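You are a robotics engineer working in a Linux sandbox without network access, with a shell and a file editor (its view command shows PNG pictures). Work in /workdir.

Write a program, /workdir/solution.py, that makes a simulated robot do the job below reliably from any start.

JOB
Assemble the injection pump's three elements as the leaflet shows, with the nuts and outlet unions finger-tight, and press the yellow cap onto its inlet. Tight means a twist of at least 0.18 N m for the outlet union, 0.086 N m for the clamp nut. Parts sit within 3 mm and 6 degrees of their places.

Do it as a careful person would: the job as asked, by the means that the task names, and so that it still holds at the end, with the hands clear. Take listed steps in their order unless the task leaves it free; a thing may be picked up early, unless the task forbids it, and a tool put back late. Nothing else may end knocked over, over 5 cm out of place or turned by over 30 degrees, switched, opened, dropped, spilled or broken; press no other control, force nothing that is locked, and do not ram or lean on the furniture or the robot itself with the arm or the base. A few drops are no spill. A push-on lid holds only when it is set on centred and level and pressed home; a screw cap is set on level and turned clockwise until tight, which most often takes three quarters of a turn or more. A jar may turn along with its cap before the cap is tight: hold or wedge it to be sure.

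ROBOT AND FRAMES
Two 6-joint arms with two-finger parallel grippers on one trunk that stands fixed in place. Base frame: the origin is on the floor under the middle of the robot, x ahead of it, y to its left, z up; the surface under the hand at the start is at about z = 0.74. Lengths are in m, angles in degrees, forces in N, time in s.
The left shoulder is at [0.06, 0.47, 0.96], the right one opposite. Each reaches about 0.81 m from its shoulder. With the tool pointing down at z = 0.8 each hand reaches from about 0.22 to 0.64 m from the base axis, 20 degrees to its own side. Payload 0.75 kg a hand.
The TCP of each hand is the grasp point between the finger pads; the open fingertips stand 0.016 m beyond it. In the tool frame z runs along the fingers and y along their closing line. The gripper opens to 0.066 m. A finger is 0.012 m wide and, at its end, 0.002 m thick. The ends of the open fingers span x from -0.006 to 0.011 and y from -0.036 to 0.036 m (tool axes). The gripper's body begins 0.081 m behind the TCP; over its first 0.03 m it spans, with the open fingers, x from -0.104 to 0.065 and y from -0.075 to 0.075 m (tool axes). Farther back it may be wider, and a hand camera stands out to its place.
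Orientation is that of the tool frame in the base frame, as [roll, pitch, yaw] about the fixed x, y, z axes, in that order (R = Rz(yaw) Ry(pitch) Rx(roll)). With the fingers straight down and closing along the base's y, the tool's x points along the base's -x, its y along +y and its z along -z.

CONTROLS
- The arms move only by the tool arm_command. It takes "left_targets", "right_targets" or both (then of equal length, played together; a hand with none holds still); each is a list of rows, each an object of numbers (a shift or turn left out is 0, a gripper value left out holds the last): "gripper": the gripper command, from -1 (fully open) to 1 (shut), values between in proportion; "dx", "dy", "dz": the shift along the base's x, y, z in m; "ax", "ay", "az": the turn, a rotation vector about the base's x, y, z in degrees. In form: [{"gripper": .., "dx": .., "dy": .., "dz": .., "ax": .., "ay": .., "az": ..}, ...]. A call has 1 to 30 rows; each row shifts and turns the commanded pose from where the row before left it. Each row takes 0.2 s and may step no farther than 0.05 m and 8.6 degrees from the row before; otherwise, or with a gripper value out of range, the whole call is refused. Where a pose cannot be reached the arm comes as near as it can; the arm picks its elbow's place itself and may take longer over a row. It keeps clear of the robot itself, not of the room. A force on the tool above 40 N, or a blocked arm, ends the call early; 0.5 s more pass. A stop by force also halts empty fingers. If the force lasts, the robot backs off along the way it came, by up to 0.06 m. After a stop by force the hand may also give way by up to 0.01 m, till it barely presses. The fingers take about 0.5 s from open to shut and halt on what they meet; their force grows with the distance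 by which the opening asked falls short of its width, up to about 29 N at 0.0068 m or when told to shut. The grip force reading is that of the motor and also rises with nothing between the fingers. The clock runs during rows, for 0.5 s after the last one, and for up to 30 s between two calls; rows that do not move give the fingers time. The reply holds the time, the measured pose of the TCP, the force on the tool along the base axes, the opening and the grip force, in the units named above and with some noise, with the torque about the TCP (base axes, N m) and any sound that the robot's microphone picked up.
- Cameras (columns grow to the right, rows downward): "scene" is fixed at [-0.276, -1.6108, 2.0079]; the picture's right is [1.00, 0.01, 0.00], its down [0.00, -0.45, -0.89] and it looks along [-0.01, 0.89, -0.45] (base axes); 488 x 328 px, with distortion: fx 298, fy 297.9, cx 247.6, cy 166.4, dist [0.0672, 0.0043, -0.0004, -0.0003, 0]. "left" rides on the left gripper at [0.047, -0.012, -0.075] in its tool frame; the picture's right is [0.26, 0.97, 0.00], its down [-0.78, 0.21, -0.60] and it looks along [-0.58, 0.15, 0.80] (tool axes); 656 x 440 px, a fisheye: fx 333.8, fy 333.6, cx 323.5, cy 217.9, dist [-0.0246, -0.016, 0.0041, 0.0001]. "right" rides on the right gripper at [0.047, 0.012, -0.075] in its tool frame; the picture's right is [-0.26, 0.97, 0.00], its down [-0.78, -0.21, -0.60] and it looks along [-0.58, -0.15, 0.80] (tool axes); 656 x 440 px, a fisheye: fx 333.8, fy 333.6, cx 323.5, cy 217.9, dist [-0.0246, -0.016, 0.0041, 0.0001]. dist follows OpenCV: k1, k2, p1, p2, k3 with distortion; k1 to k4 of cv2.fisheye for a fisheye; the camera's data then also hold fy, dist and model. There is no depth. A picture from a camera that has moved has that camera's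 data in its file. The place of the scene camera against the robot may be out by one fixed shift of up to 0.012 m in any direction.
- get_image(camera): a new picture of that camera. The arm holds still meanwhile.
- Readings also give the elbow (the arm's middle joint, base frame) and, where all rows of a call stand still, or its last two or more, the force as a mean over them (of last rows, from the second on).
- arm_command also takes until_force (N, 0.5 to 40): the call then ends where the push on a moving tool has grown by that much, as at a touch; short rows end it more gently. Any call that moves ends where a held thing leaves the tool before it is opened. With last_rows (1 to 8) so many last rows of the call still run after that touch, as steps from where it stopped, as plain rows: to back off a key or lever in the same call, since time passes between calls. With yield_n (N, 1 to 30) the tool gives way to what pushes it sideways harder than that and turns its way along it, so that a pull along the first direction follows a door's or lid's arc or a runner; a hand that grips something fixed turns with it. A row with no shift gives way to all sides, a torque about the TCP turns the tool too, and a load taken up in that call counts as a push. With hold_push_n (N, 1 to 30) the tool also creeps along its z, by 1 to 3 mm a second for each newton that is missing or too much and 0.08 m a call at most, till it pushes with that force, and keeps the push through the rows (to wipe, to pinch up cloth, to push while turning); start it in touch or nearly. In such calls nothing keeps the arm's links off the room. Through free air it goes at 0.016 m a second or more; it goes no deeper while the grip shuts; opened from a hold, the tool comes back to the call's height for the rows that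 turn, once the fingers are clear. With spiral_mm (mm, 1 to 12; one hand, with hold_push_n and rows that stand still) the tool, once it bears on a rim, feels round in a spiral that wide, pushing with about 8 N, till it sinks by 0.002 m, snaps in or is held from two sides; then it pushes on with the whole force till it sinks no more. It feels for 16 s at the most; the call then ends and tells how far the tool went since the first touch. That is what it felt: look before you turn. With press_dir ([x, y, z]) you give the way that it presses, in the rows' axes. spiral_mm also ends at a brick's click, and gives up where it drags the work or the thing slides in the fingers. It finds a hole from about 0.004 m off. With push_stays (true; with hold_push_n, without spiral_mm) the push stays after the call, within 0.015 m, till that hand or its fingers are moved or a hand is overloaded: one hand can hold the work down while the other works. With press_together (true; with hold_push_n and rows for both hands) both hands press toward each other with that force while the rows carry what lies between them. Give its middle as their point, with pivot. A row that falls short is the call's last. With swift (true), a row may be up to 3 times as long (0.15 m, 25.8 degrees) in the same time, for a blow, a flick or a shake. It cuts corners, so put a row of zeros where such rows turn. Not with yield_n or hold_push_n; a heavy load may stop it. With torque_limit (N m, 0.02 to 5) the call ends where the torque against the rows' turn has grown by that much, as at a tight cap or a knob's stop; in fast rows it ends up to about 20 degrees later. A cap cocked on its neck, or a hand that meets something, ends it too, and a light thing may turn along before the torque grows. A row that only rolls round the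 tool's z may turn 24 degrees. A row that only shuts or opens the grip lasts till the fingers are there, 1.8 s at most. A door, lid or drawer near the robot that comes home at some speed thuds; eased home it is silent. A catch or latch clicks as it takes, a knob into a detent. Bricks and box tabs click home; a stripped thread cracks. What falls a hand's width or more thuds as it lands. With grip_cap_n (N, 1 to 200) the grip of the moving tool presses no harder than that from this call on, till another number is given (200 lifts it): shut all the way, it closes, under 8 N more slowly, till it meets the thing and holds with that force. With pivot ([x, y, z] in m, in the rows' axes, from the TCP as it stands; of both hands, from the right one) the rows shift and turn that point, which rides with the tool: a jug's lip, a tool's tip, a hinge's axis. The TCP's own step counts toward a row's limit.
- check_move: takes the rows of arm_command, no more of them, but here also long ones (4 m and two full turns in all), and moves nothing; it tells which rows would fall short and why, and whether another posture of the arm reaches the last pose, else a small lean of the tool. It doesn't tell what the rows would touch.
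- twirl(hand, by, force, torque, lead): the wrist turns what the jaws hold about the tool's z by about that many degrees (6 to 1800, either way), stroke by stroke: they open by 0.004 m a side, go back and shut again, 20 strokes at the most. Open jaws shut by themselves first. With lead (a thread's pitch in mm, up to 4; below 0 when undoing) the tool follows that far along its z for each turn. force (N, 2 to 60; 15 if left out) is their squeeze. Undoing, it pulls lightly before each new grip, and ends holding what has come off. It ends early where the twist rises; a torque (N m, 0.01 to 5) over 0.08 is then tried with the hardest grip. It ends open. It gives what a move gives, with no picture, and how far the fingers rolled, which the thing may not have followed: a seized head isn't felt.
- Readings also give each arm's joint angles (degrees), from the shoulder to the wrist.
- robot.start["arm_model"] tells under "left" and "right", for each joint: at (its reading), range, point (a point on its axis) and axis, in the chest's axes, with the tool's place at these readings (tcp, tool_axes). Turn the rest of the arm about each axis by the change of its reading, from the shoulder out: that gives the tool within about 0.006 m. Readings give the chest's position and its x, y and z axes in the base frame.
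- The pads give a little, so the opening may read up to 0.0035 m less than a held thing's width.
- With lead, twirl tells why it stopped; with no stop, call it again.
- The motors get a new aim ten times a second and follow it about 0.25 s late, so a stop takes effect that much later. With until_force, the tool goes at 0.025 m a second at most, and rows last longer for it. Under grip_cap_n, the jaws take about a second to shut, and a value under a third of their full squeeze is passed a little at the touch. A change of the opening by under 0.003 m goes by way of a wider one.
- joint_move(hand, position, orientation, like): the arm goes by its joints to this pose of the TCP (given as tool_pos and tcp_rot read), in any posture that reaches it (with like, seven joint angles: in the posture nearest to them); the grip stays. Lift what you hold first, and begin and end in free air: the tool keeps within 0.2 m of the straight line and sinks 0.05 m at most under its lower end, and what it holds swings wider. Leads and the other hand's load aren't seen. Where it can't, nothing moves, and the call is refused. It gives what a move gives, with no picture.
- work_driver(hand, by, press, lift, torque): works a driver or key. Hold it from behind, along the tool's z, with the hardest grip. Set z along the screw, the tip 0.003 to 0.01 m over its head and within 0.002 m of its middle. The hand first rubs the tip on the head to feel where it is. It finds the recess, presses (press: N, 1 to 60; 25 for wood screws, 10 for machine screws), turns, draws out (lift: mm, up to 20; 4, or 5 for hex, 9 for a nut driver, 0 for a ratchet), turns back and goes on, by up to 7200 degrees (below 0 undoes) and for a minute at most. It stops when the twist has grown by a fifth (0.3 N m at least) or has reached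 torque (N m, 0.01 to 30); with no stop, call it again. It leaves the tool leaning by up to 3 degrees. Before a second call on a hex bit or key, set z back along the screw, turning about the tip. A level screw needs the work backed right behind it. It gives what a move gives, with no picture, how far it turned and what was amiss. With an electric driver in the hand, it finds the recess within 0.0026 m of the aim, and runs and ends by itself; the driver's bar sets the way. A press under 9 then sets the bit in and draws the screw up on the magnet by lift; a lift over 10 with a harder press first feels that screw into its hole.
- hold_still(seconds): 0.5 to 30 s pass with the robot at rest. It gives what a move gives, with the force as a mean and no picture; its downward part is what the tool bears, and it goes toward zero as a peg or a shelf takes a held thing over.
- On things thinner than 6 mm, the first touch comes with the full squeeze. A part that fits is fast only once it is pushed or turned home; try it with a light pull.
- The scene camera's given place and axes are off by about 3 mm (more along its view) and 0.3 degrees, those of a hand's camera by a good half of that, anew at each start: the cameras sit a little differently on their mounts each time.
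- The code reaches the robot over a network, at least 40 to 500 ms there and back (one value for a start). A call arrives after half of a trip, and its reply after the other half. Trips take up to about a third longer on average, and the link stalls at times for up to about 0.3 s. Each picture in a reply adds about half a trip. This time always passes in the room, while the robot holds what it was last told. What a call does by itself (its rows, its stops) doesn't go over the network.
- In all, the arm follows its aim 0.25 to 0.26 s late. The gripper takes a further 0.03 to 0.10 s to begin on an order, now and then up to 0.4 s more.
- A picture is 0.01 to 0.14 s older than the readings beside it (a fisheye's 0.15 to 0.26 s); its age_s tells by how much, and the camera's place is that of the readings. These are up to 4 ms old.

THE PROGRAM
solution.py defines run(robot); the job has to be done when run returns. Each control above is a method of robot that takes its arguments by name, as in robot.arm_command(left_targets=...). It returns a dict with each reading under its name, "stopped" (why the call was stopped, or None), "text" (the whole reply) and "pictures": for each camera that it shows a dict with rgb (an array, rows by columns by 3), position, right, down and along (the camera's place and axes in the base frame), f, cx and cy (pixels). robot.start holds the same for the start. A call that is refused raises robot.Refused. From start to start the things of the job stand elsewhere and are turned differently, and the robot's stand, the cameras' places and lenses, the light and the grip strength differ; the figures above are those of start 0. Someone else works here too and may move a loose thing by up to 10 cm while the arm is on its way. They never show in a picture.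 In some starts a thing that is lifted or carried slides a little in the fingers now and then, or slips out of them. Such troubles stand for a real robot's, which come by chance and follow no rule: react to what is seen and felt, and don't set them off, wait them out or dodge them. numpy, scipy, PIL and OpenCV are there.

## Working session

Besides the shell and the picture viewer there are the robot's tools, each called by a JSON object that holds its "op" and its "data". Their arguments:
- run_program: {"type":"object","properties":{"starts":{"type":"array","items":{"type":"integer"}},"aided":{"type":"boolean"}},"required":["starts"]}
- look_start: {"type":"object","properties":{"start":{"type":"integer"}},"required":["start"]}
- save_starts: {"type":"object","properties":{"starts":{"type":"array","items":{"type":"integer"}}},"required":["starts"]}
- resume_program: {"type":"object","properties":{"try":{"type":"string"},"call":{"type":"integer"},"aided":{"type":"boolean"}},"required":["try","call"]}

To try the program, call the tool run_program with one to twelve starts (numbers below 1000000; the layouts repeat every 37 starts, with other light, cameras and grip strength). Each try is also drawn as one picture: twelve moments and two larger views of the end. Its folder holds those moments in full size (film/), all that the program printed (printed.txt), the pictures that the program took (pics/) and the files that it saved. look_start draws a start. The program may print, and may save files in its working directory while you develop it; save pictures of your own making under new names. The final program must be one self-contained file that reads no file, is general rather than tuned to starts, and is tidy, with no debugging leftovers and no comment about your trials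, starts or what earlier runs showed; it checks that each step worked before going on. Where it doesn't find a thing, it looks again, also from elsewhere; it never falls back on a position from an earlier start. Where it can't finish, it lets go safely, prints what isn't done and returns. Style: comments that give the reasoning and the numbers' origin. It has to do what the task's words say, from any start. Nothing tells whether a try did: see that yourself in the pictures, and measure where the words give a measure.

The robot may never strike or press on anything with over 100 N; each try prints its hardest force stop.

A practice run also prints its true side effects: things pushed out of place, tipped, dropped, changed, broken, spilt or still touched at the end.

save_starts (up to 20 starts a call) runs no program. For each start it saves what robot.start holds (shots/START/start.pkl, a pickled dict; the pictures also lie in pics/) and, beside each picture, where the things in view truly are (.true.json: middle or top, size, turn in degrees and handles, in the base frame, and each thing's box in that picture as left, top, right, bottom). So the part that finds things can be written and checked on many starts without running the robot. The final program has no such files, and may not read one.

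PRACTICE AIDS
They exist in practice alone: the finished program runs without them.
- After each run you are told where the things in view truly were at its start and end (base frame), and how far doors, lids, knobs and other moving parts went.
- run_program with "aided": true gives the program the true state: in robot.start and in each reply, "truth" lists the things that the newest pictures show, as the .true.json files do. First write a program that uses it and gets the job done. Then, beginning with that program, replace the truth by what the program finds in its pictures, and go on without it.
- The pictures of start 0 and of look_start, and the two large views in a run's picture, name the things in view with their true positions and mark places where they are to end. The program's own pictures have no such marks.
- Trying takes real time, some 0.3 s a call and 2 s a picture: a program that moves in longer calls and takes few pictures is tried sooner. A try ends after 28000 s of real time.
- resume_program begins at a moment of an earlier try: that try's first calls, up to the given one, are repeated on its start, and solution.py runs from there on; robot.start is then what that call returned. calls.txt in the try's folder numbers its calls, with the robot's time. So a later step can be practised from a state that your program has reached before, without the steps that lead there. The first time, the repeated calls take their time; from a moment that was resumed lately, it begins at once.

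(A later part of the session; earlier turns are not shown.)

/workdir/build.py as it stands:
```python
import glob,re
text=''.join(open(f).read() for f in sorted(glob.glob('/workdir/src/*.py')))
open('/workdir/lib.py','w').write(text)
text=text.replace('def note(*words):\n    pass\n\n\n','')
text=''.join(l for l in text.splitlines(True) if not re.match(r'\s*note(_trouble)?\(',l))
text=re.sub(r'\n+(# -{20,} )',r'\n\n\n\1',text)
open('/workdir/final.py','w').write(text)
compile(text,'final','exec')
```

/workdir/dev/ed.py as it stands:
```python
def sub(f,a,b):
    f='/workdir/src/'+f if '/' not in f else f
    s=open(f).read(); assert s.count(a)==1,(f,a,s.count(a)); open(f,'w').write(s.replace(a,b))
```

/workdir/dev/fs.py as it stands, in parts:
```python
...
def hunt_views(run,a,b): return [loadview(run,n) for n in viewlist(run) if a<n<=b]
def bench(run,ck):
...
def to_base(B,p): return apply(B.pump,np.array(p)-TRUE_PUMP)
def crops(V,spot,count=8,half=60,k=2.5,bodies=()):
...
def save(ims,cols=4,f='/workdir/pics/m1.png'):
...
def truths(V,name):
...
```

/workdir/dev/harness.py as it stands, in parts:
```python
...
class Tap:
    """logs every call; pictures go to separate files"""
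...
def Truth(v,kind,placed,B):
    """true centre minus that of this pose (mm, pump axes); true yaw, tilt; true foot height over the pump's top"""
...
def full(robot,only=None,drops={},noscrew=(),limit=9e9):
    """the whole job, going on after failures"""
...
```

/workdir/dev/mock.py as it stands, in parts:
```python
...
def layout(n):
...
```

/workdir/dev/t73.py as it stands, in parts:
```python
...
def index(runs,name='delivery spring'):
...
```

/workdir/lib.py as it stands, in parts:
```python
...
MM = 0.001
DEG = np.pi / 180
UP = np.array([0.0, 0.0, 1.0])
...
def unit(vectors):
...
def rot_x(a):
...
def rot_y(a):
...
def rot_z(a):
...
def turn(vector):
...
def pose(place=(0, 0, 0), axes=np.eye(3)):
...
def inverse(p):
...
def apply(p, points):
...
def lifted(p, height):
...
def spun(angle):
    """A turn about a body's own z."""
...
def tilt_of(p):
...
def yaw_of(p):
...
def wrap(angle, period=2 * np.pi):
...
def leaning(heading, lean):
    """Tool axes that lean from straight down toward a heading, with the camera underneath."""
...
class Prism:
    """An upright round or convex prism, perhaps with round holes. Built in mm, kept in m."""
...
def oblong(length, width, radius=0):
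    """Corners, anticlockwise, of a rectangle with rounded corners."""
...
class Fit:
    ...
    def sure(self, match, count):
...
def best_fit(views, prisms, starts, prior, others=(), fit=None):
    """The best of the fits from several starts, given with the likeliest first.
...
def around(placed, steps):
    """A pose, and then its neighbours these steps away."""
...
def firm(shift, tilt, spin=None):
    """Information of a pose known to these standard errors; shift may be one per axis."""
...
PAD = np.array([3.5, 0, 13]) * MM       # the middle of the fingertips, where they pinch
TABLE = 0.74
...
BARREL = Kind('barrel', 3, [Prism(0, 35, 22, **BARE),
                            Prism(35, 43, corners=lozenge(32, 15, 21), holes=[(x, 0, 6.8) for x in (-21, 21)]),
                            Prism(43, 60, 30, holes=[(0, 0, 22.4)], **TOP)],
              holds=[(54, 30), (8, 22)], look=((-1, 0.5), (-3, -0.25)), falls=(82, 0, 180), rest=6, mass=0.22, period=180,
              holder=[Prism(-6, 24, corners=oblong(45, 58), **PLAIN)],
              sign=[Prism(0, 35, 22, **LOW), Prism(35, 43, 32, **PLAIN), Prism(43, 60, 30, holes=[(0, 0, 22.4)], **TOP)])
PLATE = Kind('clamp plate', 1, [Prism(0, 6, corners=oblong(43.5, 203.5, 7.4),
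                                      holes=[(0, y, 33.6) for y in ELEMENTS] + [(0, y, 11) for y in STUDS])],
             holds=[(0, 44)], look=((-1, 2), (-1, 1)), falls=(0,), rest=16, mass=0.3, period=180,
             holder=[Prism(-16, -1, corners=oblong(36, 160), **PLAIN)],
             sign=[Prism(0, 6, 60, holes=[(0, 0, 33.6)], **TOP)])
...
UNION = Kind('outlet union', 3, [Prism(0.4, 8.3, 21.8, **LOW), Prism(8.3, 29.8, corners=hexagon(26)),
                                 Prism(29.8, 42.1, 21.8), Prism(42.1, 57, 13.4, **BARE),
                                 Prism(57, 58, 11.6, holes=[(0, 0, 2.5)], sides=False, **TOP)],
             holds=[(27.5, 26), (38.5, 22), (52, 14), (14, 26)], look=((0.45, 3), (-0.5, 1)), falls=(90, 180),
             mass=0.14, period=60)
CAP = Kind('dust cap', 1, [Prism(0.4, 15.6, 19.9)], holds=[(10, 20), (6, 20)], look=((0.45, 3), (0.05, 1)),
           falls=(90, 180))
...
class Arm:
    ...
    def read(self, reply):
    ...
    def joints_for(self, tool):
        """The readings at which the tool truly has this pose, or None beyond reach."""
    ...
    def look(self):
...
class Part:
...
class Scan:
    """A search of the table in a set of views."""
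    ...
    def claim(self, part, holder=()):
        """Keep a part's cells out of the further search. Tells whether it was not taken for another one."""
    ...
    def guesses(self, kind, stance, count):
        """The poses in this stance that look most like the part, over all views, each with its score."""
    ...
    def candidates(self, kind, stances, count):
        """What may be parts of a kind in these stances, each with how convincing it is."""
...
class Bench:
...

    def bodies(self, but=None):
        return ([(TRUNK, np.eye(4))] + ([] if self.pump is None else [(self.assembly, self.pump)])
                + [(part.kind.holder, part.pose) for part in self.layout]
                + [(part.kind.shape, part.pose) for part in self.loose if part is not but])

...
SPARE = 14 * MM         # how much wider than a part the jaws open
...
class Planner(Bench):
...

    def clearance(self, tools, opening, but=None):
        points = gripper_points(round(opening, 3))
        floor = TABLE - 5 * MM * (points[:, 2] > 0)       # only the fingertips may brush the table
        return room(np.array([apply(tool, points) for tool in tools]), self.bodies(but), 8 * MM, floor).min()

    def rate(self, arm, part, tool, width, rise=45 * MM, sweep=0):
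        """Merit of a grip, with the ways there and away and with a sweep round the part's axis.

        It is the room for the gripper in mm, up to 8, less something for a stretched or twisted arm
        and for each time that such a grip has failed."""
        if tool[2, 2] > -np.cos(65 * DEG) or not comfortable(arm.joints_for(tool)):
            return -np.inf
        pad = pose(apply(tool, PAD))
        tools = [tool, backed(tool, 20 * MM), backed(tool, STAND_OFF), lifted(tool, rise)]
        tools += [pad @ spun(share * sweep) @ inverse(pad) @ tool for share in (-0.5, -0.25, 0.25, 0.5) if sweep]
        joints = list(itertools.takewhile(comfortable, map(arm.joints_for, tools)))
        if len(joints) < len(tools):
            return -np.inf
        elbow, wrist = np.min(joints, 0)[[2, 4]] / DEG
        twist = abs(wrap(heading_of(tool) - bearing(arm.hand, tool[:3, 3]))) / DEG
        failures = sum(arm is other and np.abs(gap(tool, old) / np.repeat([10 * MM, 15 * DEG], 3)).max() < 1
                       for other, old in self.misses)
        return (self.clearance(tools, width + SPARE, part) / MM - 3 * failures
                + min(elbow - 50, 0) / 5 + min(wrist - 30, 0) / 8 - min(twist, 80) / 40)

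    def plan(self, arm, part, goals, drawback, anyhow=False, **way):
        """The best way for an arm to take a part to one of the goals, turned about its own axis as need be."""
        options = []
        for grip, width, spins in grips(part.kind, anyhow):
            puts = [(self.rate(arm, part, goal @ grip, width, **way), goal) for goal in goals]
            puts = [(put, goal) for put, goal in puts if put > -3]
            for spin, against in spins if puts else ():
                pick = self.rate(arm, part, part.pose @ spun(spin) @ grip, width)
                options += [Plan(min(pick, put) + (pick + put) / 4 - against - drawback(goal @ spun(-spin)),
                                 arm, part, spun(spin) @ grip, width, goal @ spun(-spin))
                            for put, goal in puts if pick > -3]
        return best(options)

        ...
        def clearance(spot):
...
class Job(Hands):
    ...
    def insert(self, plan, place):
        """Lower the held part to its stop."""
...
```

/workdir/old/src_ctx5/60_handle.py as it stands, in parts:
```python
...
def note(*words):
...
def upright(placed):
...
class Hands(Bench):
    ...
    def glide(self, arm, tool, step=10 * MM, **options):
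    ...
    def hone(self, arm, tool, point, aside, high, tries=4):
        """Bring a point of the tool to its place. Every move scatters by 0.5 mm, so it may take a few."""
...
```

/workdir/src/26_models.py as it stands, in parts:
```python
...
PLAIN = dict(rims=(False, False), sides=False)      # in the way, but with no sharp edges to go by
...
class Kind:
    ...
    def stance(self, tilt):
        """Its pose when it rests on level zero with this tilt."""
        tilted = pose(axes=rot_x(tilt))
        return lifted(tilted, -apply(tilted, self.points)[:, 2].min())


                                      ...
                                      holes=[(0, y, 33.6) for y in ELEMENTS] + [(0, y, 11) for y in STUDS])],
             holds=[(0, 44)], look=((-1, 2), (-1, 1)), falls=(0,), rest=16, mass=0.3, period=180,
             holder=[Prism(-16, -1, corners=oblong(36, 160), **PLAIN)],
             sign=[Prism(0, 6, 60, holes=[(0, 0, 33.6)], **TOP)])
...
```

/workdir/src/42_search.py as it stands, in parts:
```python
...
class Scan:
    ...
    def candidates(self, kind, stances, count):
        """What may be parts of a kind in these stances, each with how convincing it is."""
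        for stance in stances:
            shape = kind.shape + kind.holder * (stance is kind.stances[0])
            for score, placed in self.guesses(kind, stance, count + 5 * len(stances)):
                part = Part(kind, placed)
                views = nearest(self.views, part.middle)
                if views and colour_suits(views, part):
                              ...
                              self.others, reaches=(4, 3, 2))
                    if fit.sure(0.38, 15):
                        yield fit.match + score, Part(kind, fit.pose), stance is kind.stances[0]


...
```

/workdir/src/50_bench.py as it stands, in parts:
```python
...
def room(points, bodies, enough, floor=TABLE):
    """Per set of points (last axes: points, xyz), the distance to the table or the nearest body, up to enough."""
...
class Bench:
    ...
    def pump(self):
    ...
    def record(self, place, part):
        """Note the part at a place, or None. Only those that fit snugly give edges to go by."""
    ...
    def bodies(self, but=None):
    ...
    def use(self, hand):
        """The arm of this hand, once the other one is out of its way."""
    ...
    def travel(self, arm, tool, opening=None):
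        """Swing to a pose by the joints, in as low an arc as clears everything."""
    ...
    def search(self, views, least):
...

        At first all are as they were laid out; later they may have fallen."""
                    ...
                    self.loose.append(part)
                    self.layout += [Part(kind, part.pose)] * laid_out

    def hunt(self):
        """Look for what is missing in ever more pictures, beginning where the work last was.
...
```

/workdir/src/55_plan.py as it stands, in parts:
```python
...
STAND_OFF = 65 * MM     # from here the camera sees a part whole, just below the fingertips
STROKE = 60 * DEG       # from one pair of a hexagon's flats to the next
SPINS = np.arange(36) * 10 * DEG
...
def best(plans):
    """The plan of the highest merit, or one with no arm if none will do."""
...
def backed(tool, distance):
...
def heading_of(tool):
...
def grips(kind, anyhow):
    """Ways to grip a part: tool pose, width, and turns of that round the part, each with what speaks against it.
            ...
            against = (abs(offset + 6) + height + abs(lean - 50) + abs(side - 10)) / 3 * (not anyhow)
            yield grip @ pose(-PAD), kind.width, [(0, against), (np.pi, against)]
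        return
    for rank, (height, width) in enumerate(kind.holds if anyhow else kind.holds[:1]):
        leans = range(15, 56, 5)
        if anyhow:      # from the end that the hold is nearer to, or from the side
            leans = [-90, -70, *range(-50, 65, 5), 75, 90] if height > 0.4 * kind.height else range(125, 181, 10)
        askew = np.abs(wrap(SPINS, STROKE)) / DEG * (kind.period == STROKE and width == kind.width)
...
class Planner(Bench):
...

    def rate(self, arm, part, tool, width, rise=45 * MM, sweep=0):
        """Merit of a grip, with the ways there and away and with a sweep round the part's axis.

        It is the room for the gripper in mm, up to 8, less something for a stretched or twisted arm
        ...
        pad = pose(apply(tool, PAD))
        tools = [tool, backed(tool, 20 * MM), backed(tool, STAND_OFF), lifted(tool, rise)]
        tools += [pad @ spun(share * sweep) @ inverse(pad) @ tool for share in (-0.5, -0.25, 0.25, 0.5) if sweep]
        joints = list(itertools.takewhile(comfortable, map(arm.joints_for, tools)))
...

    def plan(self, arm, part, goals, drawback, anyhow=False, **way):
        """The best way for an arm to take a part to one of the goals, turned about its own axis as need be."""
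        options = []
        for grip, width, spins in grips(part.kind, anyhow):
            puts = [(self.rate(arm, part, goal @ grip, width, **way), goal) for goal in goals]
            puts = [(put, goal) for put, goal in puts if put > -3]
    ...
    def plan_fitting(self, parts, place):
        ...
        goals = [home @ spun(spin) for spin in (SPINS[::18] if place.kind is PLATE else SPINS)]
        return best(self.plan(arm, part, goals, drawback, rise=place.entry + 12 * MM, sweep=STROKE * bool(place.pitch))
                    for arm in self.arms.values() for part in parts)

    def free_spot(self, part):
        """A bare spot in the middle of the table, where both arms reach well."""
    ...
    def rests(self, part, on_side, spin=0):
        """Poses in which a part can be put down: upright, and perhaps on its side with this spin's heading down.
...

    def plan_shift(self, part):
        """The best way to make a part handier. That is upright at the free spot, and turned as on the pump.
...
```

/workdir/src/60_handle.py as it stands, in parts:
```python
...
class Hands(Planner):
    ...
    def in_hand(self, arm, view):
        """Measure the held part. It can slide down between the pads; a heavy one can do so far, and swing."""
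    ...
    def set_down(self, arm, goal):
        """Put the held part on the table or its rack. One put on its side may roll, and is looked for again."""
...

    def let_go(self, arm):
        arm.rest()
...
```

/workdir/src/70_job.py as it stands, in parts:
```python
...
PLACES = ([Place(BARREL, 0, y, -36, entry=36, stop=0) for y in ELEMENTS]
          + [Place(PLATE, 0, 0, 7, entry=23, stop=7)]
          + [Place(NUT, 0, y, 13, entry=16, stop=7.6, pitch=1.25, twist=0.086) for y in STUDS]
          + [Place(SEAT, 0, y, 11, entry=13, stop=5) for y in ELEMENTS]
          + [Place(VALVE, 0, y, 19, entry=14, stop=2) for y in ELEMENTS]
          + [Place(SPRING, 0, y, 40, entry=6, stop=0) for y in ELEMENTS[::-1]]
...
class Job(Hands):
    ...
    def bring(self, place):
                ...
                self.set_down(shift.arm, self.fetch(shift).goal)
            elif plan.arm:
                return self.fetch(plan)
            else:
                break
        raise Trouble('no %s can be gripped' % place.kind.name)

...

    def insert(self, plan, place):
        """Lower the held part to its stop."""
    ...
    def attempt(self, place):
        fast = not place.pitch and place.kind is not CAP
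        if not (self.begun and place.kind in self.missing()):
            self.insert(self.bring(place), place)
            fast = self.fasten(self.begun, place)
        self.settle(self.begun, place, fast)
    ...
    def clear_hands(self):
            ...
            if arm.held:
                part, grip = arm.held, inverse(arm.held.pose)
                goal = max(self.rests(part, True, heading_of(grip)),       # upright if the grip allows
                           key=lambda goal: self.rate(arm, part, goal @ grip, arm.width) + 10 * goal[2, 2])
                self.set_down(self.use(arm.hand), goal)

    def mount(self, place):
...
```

View /workdir/pics/m1.png

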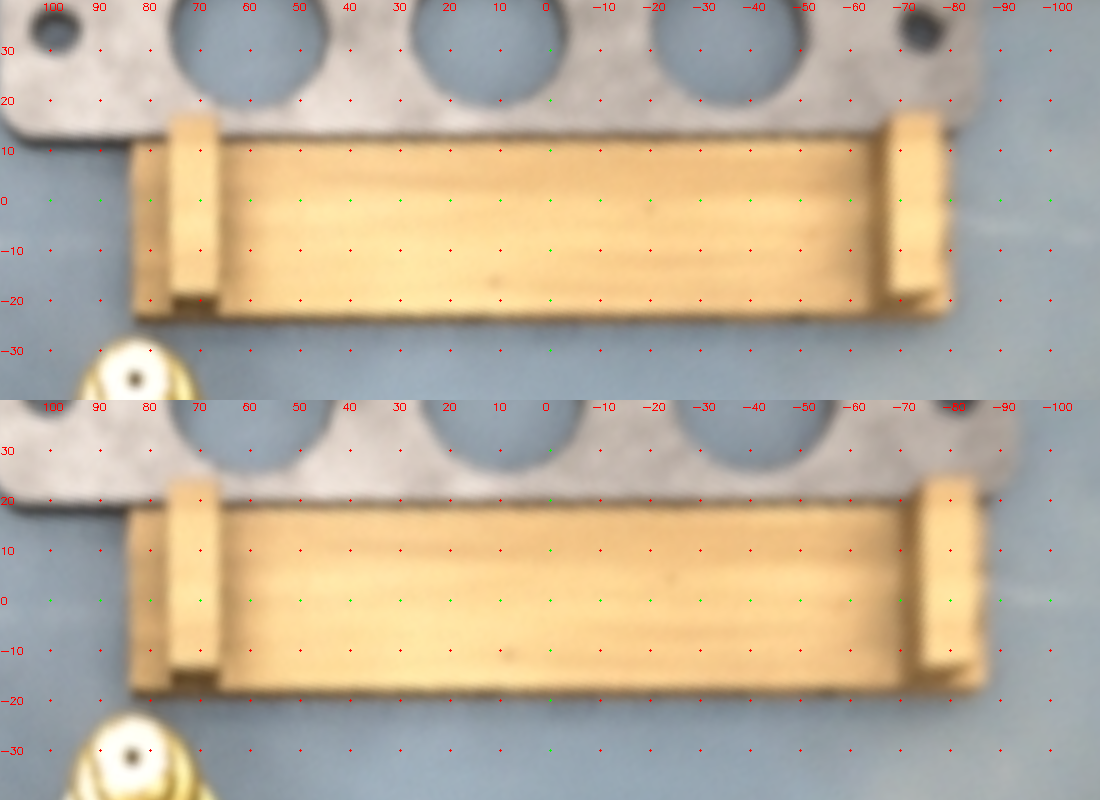

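```bash
cd /workdir; python3 - <<'E'
import sys; sys.path.insert(0,'dev')
from ed import sub
sub('26_models.py','''holds=[(0, 44)], look=((-1, 2), (-1, 1)), falls=(0,), rest=16, mass=0.3, period=180,
             holder=[Prism(-16, -1, corners=oblong(36, 160), **PLAIN)],''','''holds=[(0, 44)], look=((-1, 2), (-1, 1)), falls=(0, 27), rest=16, mass=0.3, period=180,
             holder=[Prism(-16, -12, corners=oblong(36, 170), **PLAIN),
                     *[Prism(-12, -1, corners=oblong(36, 10), at=(0, y), **PLAIN) for y in (-72.5, 72.5)]],''')
sub('26_models.py','''        """Its pose when it rests on level zero with this tilt."""
        tilted = pose(axes=rot_x(tilt))''','''        """Its pose when it rests on level zero with this tilt. A flat part rests on its long edge."""
        tilted = pose(axes=rot_x(tilt) if self.height > self.radius else rot_y(tilt))''')
E
python3 build.py; cat dev/t58.py; ls runs/039_start4 | head -40; grep -n "" runs/039_start4/notes.txt | tail -3; python3 - <<'E'
import sys; sys.path[:0]=['/workdir','/workdir/dev']
from fs import *
V=hunt_views('039_start4',383,459); print([(t['centre'],t['yaw'],t['tilt'],t['foot_top_z']) for t in truths(V,'plate')])
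E
```

```text
from fs import *
import re
def cases():
    for run in sorted(glob.glob('/workdir/runs/'+sys.argv[1])):
        run=os.path.basename(run); seen=set()
        for l in open(f'/workdir/runs/{run}/notes.txt'):
            m=re.match(r'(\d+) TROUBLE lib.Trouble: (practice drop|the jaws did not|.*no longer)',l)
            if m: yield run,int(m[1])
import glob
part=int(sys.argv[2])
for k,(run,c) in enumerate(cases()):
    if k%2!=part: continue
    B=bench(run,'trouble%d'%c); N=viewlist(run)
    for a in B.arms.values(): a.held=None
    if not hasattr(B,'layout'):
        S=bench(run,'survey'); B.layout=[Part(p.kind,p.pose) for p in S.loose]
    first=[loadview(run,n) for n in N if n<70]; 
    F=[]
    for v in first:
        a=B.arms[v.hand]; v.mount=a.mount; v.camera=a.tool_at(v.q,a.errors)@a.mount
        if v.tool[2,3]<0.975 and np.arccos(-v.tool[2,2])<25*DEG: F.append(v)
    B.first_views=F
    V=[]
    for n in N:
        if n>c:
            v=loadview(run,n)
            if v.held is None and abs(v.tool[2,3]-0.95)<0.012 and v.width>0.06: V.append(v)
            elif V: break
            if len(V)==24: break
    print('###',run,c,len(F),len(V),{k.name:c for k,c in B.missing().items()},flush=True)
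    for cnt,least in ((4,0.6),(12,0.55),(24,0.42)):
        if B.missing() and len(V)>=min(cnt,20): print(' stage',cnt); harness._search(B,V[:cnt],least)
calls.txt
ck_p00.pkl
ck_p01.pkl
ck_p02.pkl
ck_survey.pkl
ck_trouble135.pkl
ck_trouble213.pkl
ck_trouble291.pkl
ck_trouble369.pkl
ck_trouble383.pkl
ck_trouble459.pkl
ck_trouble535.pkl
ck_trouble611.pkl
film.png
log.pkl
notes.txt
printed.txt
solution.py
v
92:    raise Trouble('the %s could not be fitted' % place.name)
93:lib.Trouble: the clamp plate could not be fitted
94:
[([0.668, -0.253, 0.752], -80.0, 25, [0.74, 0.764])]
```

```bash
cd /workdir; cat > dev/t80.py <<'E'
import sys; sys.path[:0]=['/workdir','/workdir/dev']
from fs import *
run='039_start4'; B=bench(run,'trouble383'); V=[v for v in hunt_views(run,383,459) if v.held is None][:12]
for cnt in (4,12):
    S=Scan(V[:cnt],B.pump); t=time.time()
    for p in B.loose: S.claim(p)
    C=sorted(S.candidates(PLATE,PLATE.stances,1),key=lambda c:-c[0])
    for r,p,l in C[:5]: print(cnt,round(r,2),p.middle*1000,tilt_of(p.pose)/DEG,Truth(V,PLATE,p.pose,B))
    print(time.time()-t,[(round(s,2),(Part(PLATE,p).middle*1000).round(),p[:2,2]) for s,p in S.guesses(PLATE,PLATE.stances[2],4)])
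save(crops(V,to_base(B,[0.668,-0.253,0.752]),count=2,half=170,k=2,bodies=[(PLATE.shape,c[1].pose) for c in C[:1]]),2)
E
python3 dev/t80.py
```

```text
4 0.56 [ 667.63 -256.81  750.46] 26.243506111050927 T[-1.6 0.3 1.0] y-80 t25 z-123
4 0.54 [ 660.   -207.51  751.15] 23.726022205270215 T[6.5 -48.9 0.3] y-80 t25 z-123
7.237815856933594 [(np.float64(0.14), array([ 658., -208.,  753.]), array([0.44, 0.12])), (np.float64(0.12), array([ 665., -258.,  753.]), array([0.45, 0.  ])), (np.float64(0.11), array([ 673., -305.,  753.]), array([0.45, 0.  ])), (np.float64(0.1), array([ 638., -320.,  753.]), array([0.44, 0.12]))]
12 0.61 [ 667.59 -256.87  751.72] 25.32198145620668 T[-1.6 0.3 -0.3] y-80 t25 z-123
8.742195844650269 [(np.float64(0.14), array([ 658., -208.,  753.]), array([0.44, 0.12])), (np.float64(0.12), array([ 675., -305.,  753.]), array([0.45, 0.  ])), (np.float64(0.12), array([ 665., -258.,  753.]), array([0.45, 0.  ])), (np.float64(0.09), array([ 663., -245.,  753.]), array([0.44, 0.12]))]
```

View /workdir/pics/m1.png

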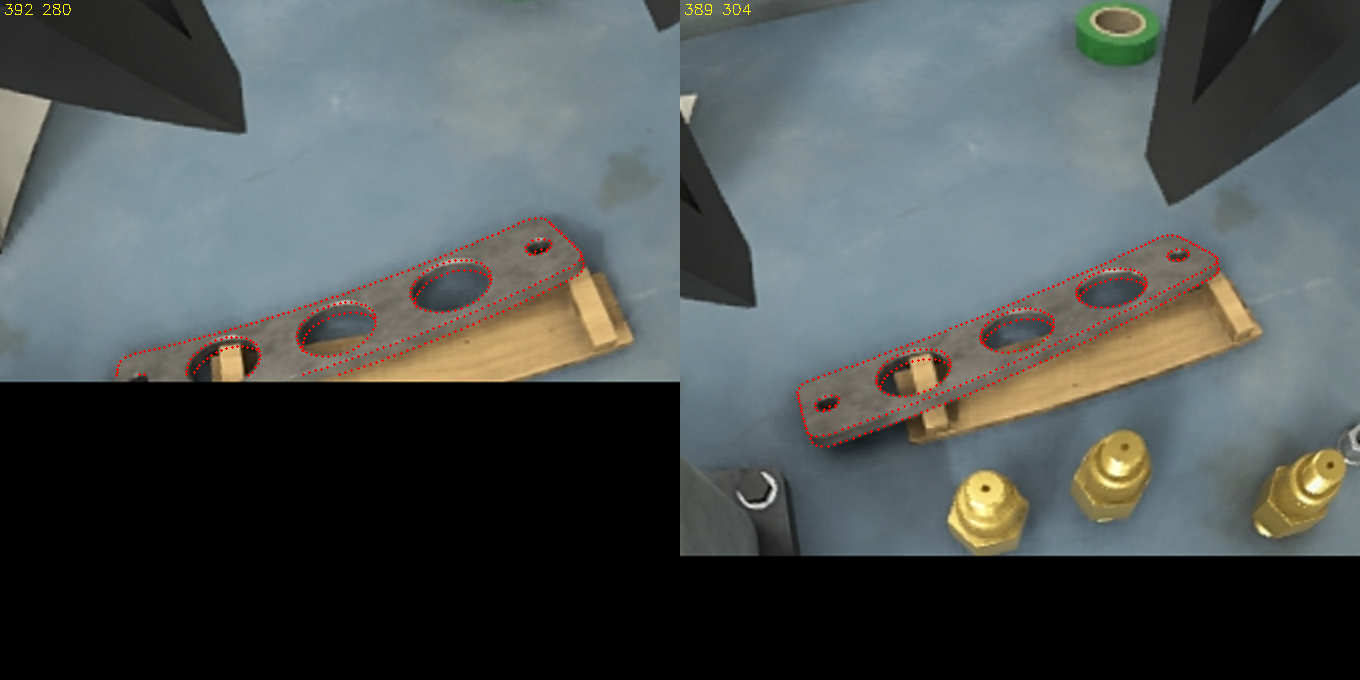

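```bash
cd /workdir; python3 - <<'E'
import sys; sys.path.insert(0,'dev')
from ed import sub
sub('42_search.py','''                    if fit.sure(0.38, 15):
                        yield''','''                    if kind is PLATE and stance is not kind.stances[0]:
                        # The hole that was spotted may be any of the three, and one end may lie on something.
                        fit = best_fit(views, shape, around(fit.pose, 50 * MM * fit.pose[None, :3, 1]),
                                       firm(3 * MM, 4 * DEG), self.others)
                    if fit.sure(0.38, 15):
                        yield''')
sub('50_bench.py','self.layout += [Part(kind, part.pose)] * laid_out','self.layout += [Part(kind, part.pose)] * (not self.first_views)')
sub('55_plan.py','''            yield grip @ pose(-PAD), kind.width, [(0, against), (np.pi, against)]
        return''','''            yield grip @ pose(-PAD), kind.width, [(0, against), (np.pi, against)]
        # By the web between two holes, for which it may lie farther off.
        for offset, lean in itertools.product((-25, 25), range(-10, 61, 10)) if anyhow else ():
            grip = pose(np.array([0, offset, 5.5]) * MM, leaning(0, lean * DEG))
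            yield grip @ pose(-PAD), 18 * MM, [(0, 0), (np.pi, 0)]
        return''')
sub('55_plan.py','''    def rate(self, arm, part, tool, width, rise=45 * MM, sweep=0):
        """Merit of a grip, with the ways there and away and with a sweep round the part's axis.
''','''    def rate(self, arm, part, tool, width, rise=45 * MM, sweep=0, slide=None):
        """Merit of a grip, with the ways there and away, and with a sweep round the part's axis or a slide.
''')
sub('55_plan.py','''        tools = [tool, backed(tool, 20 * MM), backed(tool, STAND_OFF), lifted(tool, rise)]
''','''        away = -STAND_OFF * tool[:3, 2] if slide is None else slide
        tools = [tool, pose(away / 3) @ tool, pose(away) @ tool, lifted(tool, rise)]
''')
sub('55_plan.py','''    def plan(self, arm, part, goals, drawback, anyhow=False, **way):''','''    def plan(self, arm, part, holds, goals, drawback, **way):''')
sub('55_plan.py','''        for grip, width, spins in grips(part.kind, anyhow):
            puts''','''        for grip, width, spins in holds:
            puts''')
sub('55_plan.py','''        return best(self.plan(arm, part, goals, drawback, rise=place.entry + 12 * MM, sweep=STROKE * bool(place.pitch))
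''','''        return best(self.plan(arm, part, grips(place.kind, False), goals, drawback,
                              rise=place.entry + 12 * MM, sweep=STROKE * bool(place.pitch))
''')
s=open('src/55_plan.py').read(); s=s[:s.index('    def plan_shift')]+'''    def disorder(self, part, spot):
        """How far a part is from handy. That is upright at this spot and turned as on the pump, or on its rack.

        On its side, it best lies with its foot pointing away from the robot."""
        if any(rack.kind is part.kind is PLATE and np.linalg.norm(rack.middle - part.middle) < 3 * MM
               for rack in self.layout):
            return -4
        away = 4 * (np.linalg.norm((part.middle - spot)[:2]) > 40 * MM)
        if part.stands:
            return away + part.kind.keyed * abs(wrap(yaw_of(inverse(self.pump) @ part.pose), np.pi)) / (15 * DEG)
        return away + 16 + 4 * part.pose[0, 2] + 12 * (tilt_of(part.pose) > 135 * DEG)

    def plan_shift(self, part):
        """The best way to make a part handier. It may take a step on its side to get upright."""
        def drawback(goal):
            disorder = self.disorder(Part(part.kind, goal), spot)
            return disorder if disorder < present - 1 else np.inf

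        spot = self.free_spot(part)
        present = np.inf if part.pose[2, 3] > self.pump[2, 3] - 50 * MM else self.disorder(part, spot)
        goals = self.rests(part, on_side=not part.stands) if present > 1 else []
        return best(self.plan(arm, part, grips(part.kind, True), goals, drawback) for arm in self.arms.values())

    def handiness(self, part, placed):
        """The merit of the best grip on a part if it had this pose."""
        return max(self.rate(arm, part, placed @ spun(spin) @ grip, width) for arm in self.arms.values()
                   for grip, width, spins in grips(part.kind, not part.stands) for spin, _ in spins)

    def way_out(self, part):
        """The shortest slide over the bare table to where a part can be gripped well, or None."""
        points = apply(part.pose, part.kind.points)
        lengths = np.arange(25, 90, 15) * MM if points[:, 2].min() < TABLE + 3 * MM else ()
        for length in lengths:
            slides = [length * rot_z(heading)[:, 0] for heading in SPINS[::2]]
            merits = [room(np.linspace(points, points + slide, 5)[1:], self.bodies(part), 4 * MM, 0).min() > 3 * MM
                      and self.handiness(part, pose(slide) @ part.pose) for slide in slides]
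            if max(merits) > 5:
                return slides[np.argmax(merits)]

    def plan_raking(self, start, slide):
        """The best way to hold a long part by its top and draw its foot along a slide, at a slant if need be."""
        plans, turns = [], [turn(slant * DEG * rot_z(way)[:, 0]) for slant in (20, 35) for way in SPINS[::3]]
        for rake in (part for part in self.loose if part.kind in (BARREL, UNION)):
            holds = [hold for hold in grips(rake.kind, True) if apply(hold[0], PAD)[2] > 50 * MM][::2]
            goals = [pose(start, axes) @ spun(spin) for axes in [np.eye(3), *turns] for spin in SPINS]
            free = room(np.array([apply(goal, rake.kind.points) for goal in goals]), self.bodies(rake), 3 * MM)
            goals = list(itertools.compress(goals, free > 2 * MM))
            plans += [self.plan(arm, rake, holds, goals, lambda goal: 3 * tilt_of(goal), slide=slide)
                      for arm in self.arms.values()]
        return best(plans)
'''
open('src/55_plan.py','w').write(s)
sub('70_job.py','''            elif plan.arm:
                return self.fetch(plan)
            else:
                break
''','''            elif plan.arm:
                return self.fetch(plan)
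            elif not any(map(self.rake, parts)):
                break
''')
sub('70_job.py','''    def insert(self, plan, place):''','''    def rake(self, part):
        """Push a part that no hand can get at to a better spot, with a long part. Tells whether there is a way."""
        slide = self.way_out(part)
        if slide is None:
            return False
        # The rake's foot, 22 mm wide, comes down a little behind the part and passes just over the table.
        run_up = unit(slide) * (((part.middle - apply(part.pose, part.kind.points)) @ unit(slide)).max() + 16 * MM)
        slide = slide + unit(slide) * 10 * MM
        plan = self.plan_raking((part.middle - run_up) * (1 - UP) + (TABLE + 13 * MM) * UP, slide)
        note('rake', part.kind.name, part.middle / MM, slide / MM, plan.merit)
        if plan.merit < 0:
            return False
        arm, start = plan.arm, self.fetch(plan).goal
        self.travel(arm, lifted(start, 40 * MM) @ inverse(arm.held.pose))
        self.in_hand(arm, arm.look())
        tool = start @ inverse(arm.held.pose)
        arm.glide(tool, 6 * MM)
        arm.hone(tool, arm.held.pose[:3, 3], 1.5 * MM, 3 * MM)
        self.loose.remove(part)
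        arm.glide(pose(slide) @ tool, 4 * MM)
        arm.glide(lifted(arm.tool, 40 * MM), 6 * MM)
        self.put_away(arm)
        self.focus = part.middle + slide
        self.hunt()
        return True

    def rake_out(self):
        """While there are long parts to do it with, rake out what stands too far behind the pump."""
        for _ in range(4):
            behind = [part for part in self.loose if 0 < (part.middle - self.pump[:3, 3])[0]
                      and abs((part.middle - self.pump[:3, 3])[1]) < 0.19]
            if not any(self.handiness(part, part.pose) < 1 and self.rake(part) for part in behind):
                break

    def insert(self, plan, place):''')
sub('70_job.py','''                part, grip = arm.held, inverse(arm.held.pose)
                goal = max(self.rests(part, True, heading_of(grip)),       # upright if the grip allows
                           key=lambda goal: self.rate(arm, part, goal @ grip, arm.width) + 10 * goal[2, 2])
                self.set_down(self.use(arm.hand), goal)
''','''                self.put_away(self.use(arm.hand))
''')
sub('70_job.py','''        fast = not place.pitch and place.kind is not CAP
''','''        fast = not place.pitch and place.kind is not CAP
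        if not self.built and not self.begun:
            self.rake_out()
''')
sub('60_handle.py','''    def let_go(self, arm):''','''    def put_away(self, arm):
        """Put the held part down as handily as the grip allows."""
        def merit(goal):
            return self.rate(arm, part, goal @ grip, arm.width) - self.disorder(Part(part.kind, goal), spot)

        part, grip, spot = arm.held, inverse(arm.held.pose), self.free_spot(arm.held)
        self.set_down(arm, max(self.rests(part, True, heading_of(grip)), key=merit))

    def let_go(self, arm):''')
E
python3 build.py; cat > dev/t81.py <<'E'
import sys; sys.path[:0]=['/workdir','/workdir/dev']
from fs import *
def desc(B,plan):
    if not plan.arm: return 'none'
    t=plan.goal@plan.grip; p=plan.part.pose@plan.grip
    return '%.1f %s %s w%.0f pick lean %.0f head %.0f; goal %s tilt %.0f lean %.0f head %.0f q %s'%(plan.merit,plan.arm.hand,plan.part.kind.name,plan.width*1000,np.arccos(-p[2,2])/DEG,heading_of(p)/DEG,(plan.goal[:3,3]*1000).round(),tilt_of(plan.goal)/DEG,np.arccos(-t[2,2])/DEG,heading_of(t)/DEG,(plan.arm.joints_for(t)/DEG).round())
class Stop(Exception): pass
def fetch(self,plan): print('   ',desc(self,plan)); raise Stop
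if __name__=='__main__':
  Job.fetch=fetch
  for run in ('043_start51','043_start52'):
    B=bench(run,'survey'); B.record(PLACES[0],None); t=time.time()
    try: B.rake_out()
    except Stop: pass
    print(time.time()-t)
  B=bench('043_start53','trouble191'); B.layout=B.layout[:19]; p=[p for p in B.loose if p.kind is PLATE][0]; print(desc(B,B.plan_shift(p)))
  p.pose=pose([0.666,-0.257,0.749],rot_z(10*DEG)@rot_y(25*DEG)); print(desc(B,B.plan_shift(p)))
E
python3 dev/t81.py;  python3 dev/t80.py | cut -c1-150
```

```text
4.831648349761963
3.6964969635009766
11.9 right clamp plate w18 pick lean 30 head 0; goal [ 645. -277.  755.] tilt 0 lean 30 head 0 q [ 24.  51.  70. -21.  31.  36.]
13.0 right clamp plate w18 pick lean 35 head 10; goal [ 645. -277.  755.] tilt 0 lean 60 head 0 q [  22.   48.   97. -137.   28.  150.]
4 0.69 [ 668.47 -257.02  750.69] 23.6866614203105 T[-2.5 0.5 0.7] y-80 t25 z-123
4 0.58 [ 668.77 -256.87  750.09] 23.409860740224918 T[-2.8 0.3 1.3] y-80 t25 z-123
4 0.57 [ 668.72 -256.86  750.2 ] 23.414176141793426 T[-2.7 0.3 1.2] y-80 t25 z-123
9.122550010681152 [(np.float64(0.14), array([ 658., -208.,  753.]), array([0.44, 0.12])), (np.float64(0.12), array([ 665., -258.,  753.]), array([0.45
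12 0.66 [ 668.15 -256.86  751.65] 23.574667707851017 T[-2.1 0.3 -0.2] y-80 t25 z-123
12 0.64 [ 668.14 -256.85  751.68] 23.57330576484827 T[-2.1 0.3 -0.3] y-80 t25 z-123
12 0.63 [ 668.14 -256.84  751.66] 23.586985573579764 T[-2.1 0.3 -0.2] y-80 t25 z-123
11.667864799499512 [(np.float64(0.14), array([ 658., -208.,  753.]), array([0.44, 0.12])), (np.float64(0.12), array([ 675., -305.,  753.]), array([0.4
```

```bash
cd /workdir; python3 - <<'E'
import sys; sys.path.insert(0,'dev')
from ed import sub
sub('50_bench.py','''    def bodies(self, but=None):
''','''    def bodies(self, *but):
        """Shape and pose of all that can be in the way, but for these loose parts."""
''')
sub('50_bench.py','if part is not but])','if part not in but])')
sub('55_plan.py','def clearance(self, tools, opening, but=None):','def clearance(self, tools, opening, but=()):')
sub('55_plan.py','self.bodies(but), 8 * MM','self.bodies(*but), 8 * MM')
sub('55_plan.py','def rate(self, arm, part, tool, width,','def rate(self, arm, tool, width, but,')
sub('55_plan.py','self.clearance(tools, width + SPARE, part)','self.clearance(tools, width + SPARE, but)')
sub('55_plan.py','self.rate(arm, part, goal @ grip, width, **way)','self.rate(arm, goal @ grip, width, [part], **way)')
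sub('55_plan.py','self.rate(arm, part, part.pose @ spun(spin) @ grip, width)','self.rate(arm, part.pose @ spun(spin) @ grip, width, [part])')
sub('55_plan.py','''if it had this pose."""
        return max(self.rate(arm, part, placed @ spun(spin) @ grip, width) for''','''if it had this pose, and nothing loose were in the way."""
        return max(self.rate(arm, placed @ spun(spin) @ grip, width, self.loose) for''')
sub('60_handle.py','self.rate(arm, part, goal @ grip, arm.width)','self.rate(arm, goal @ grip, arm.width, [part])')
E
python3 build.py; grep -n "\.rate(" lib.py | wc -l; python3 dev/t81.py
```

```text
4
 rake valve seat [696.4 124.1 750.9] [-38.3 32.1 0.0] 8.81
    8.8 left barrel w30 pick lean 20 head -20; goal [717. 107. 753.] tilt 35 lean 55 head -52 q [ 20.  66.  45.  58.  35. -68.]
13.706810712814331
 rake valve seat [676.6 96.6 751.0] [-11.3 64.0 0.0] 5.05
    5.1 left barrel w30 pick lean 30 head -21; goal [681.  70. 753.] tilt 35 lean 52 head -24 q [ 24.  63.  49.  50.  32. -22.]
18.250852346420288
11.9 right clamp plate w18 pick lean 30 head 0; goal [ 645. -277.  755.] tilt 0 lean 30 head 0 q [ 24.  51.  70. -21.  31.  36.]
13.0 right clamp plate w18 pick lean 35 head 10; goal [ 645. -277.  755.] tilt 0 lean 60 head 0 q [  22.   48.   97. -137.   28.  150.]
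```

```bash
cd /workdir; cp solution.py old/solution_043.py; cat > solution.py <<'E'
import sys; sys.path[:0]=['/workdir','/workdir/dev']
from harness import *
def run(robot):
    n=int(os.getcwd().split('start')[-1]); Tap.quick=True
    if n in (51,52,14,15): full(robot,only=[0])
    elif n in (48,54): full(robot,only=[2,8,11,12])
    else: full(robot,only=[3],drops={3:{4:0.3,5:0.22,7:0.36,16:0.26}[n]})
E
```

```text
(no output)
```

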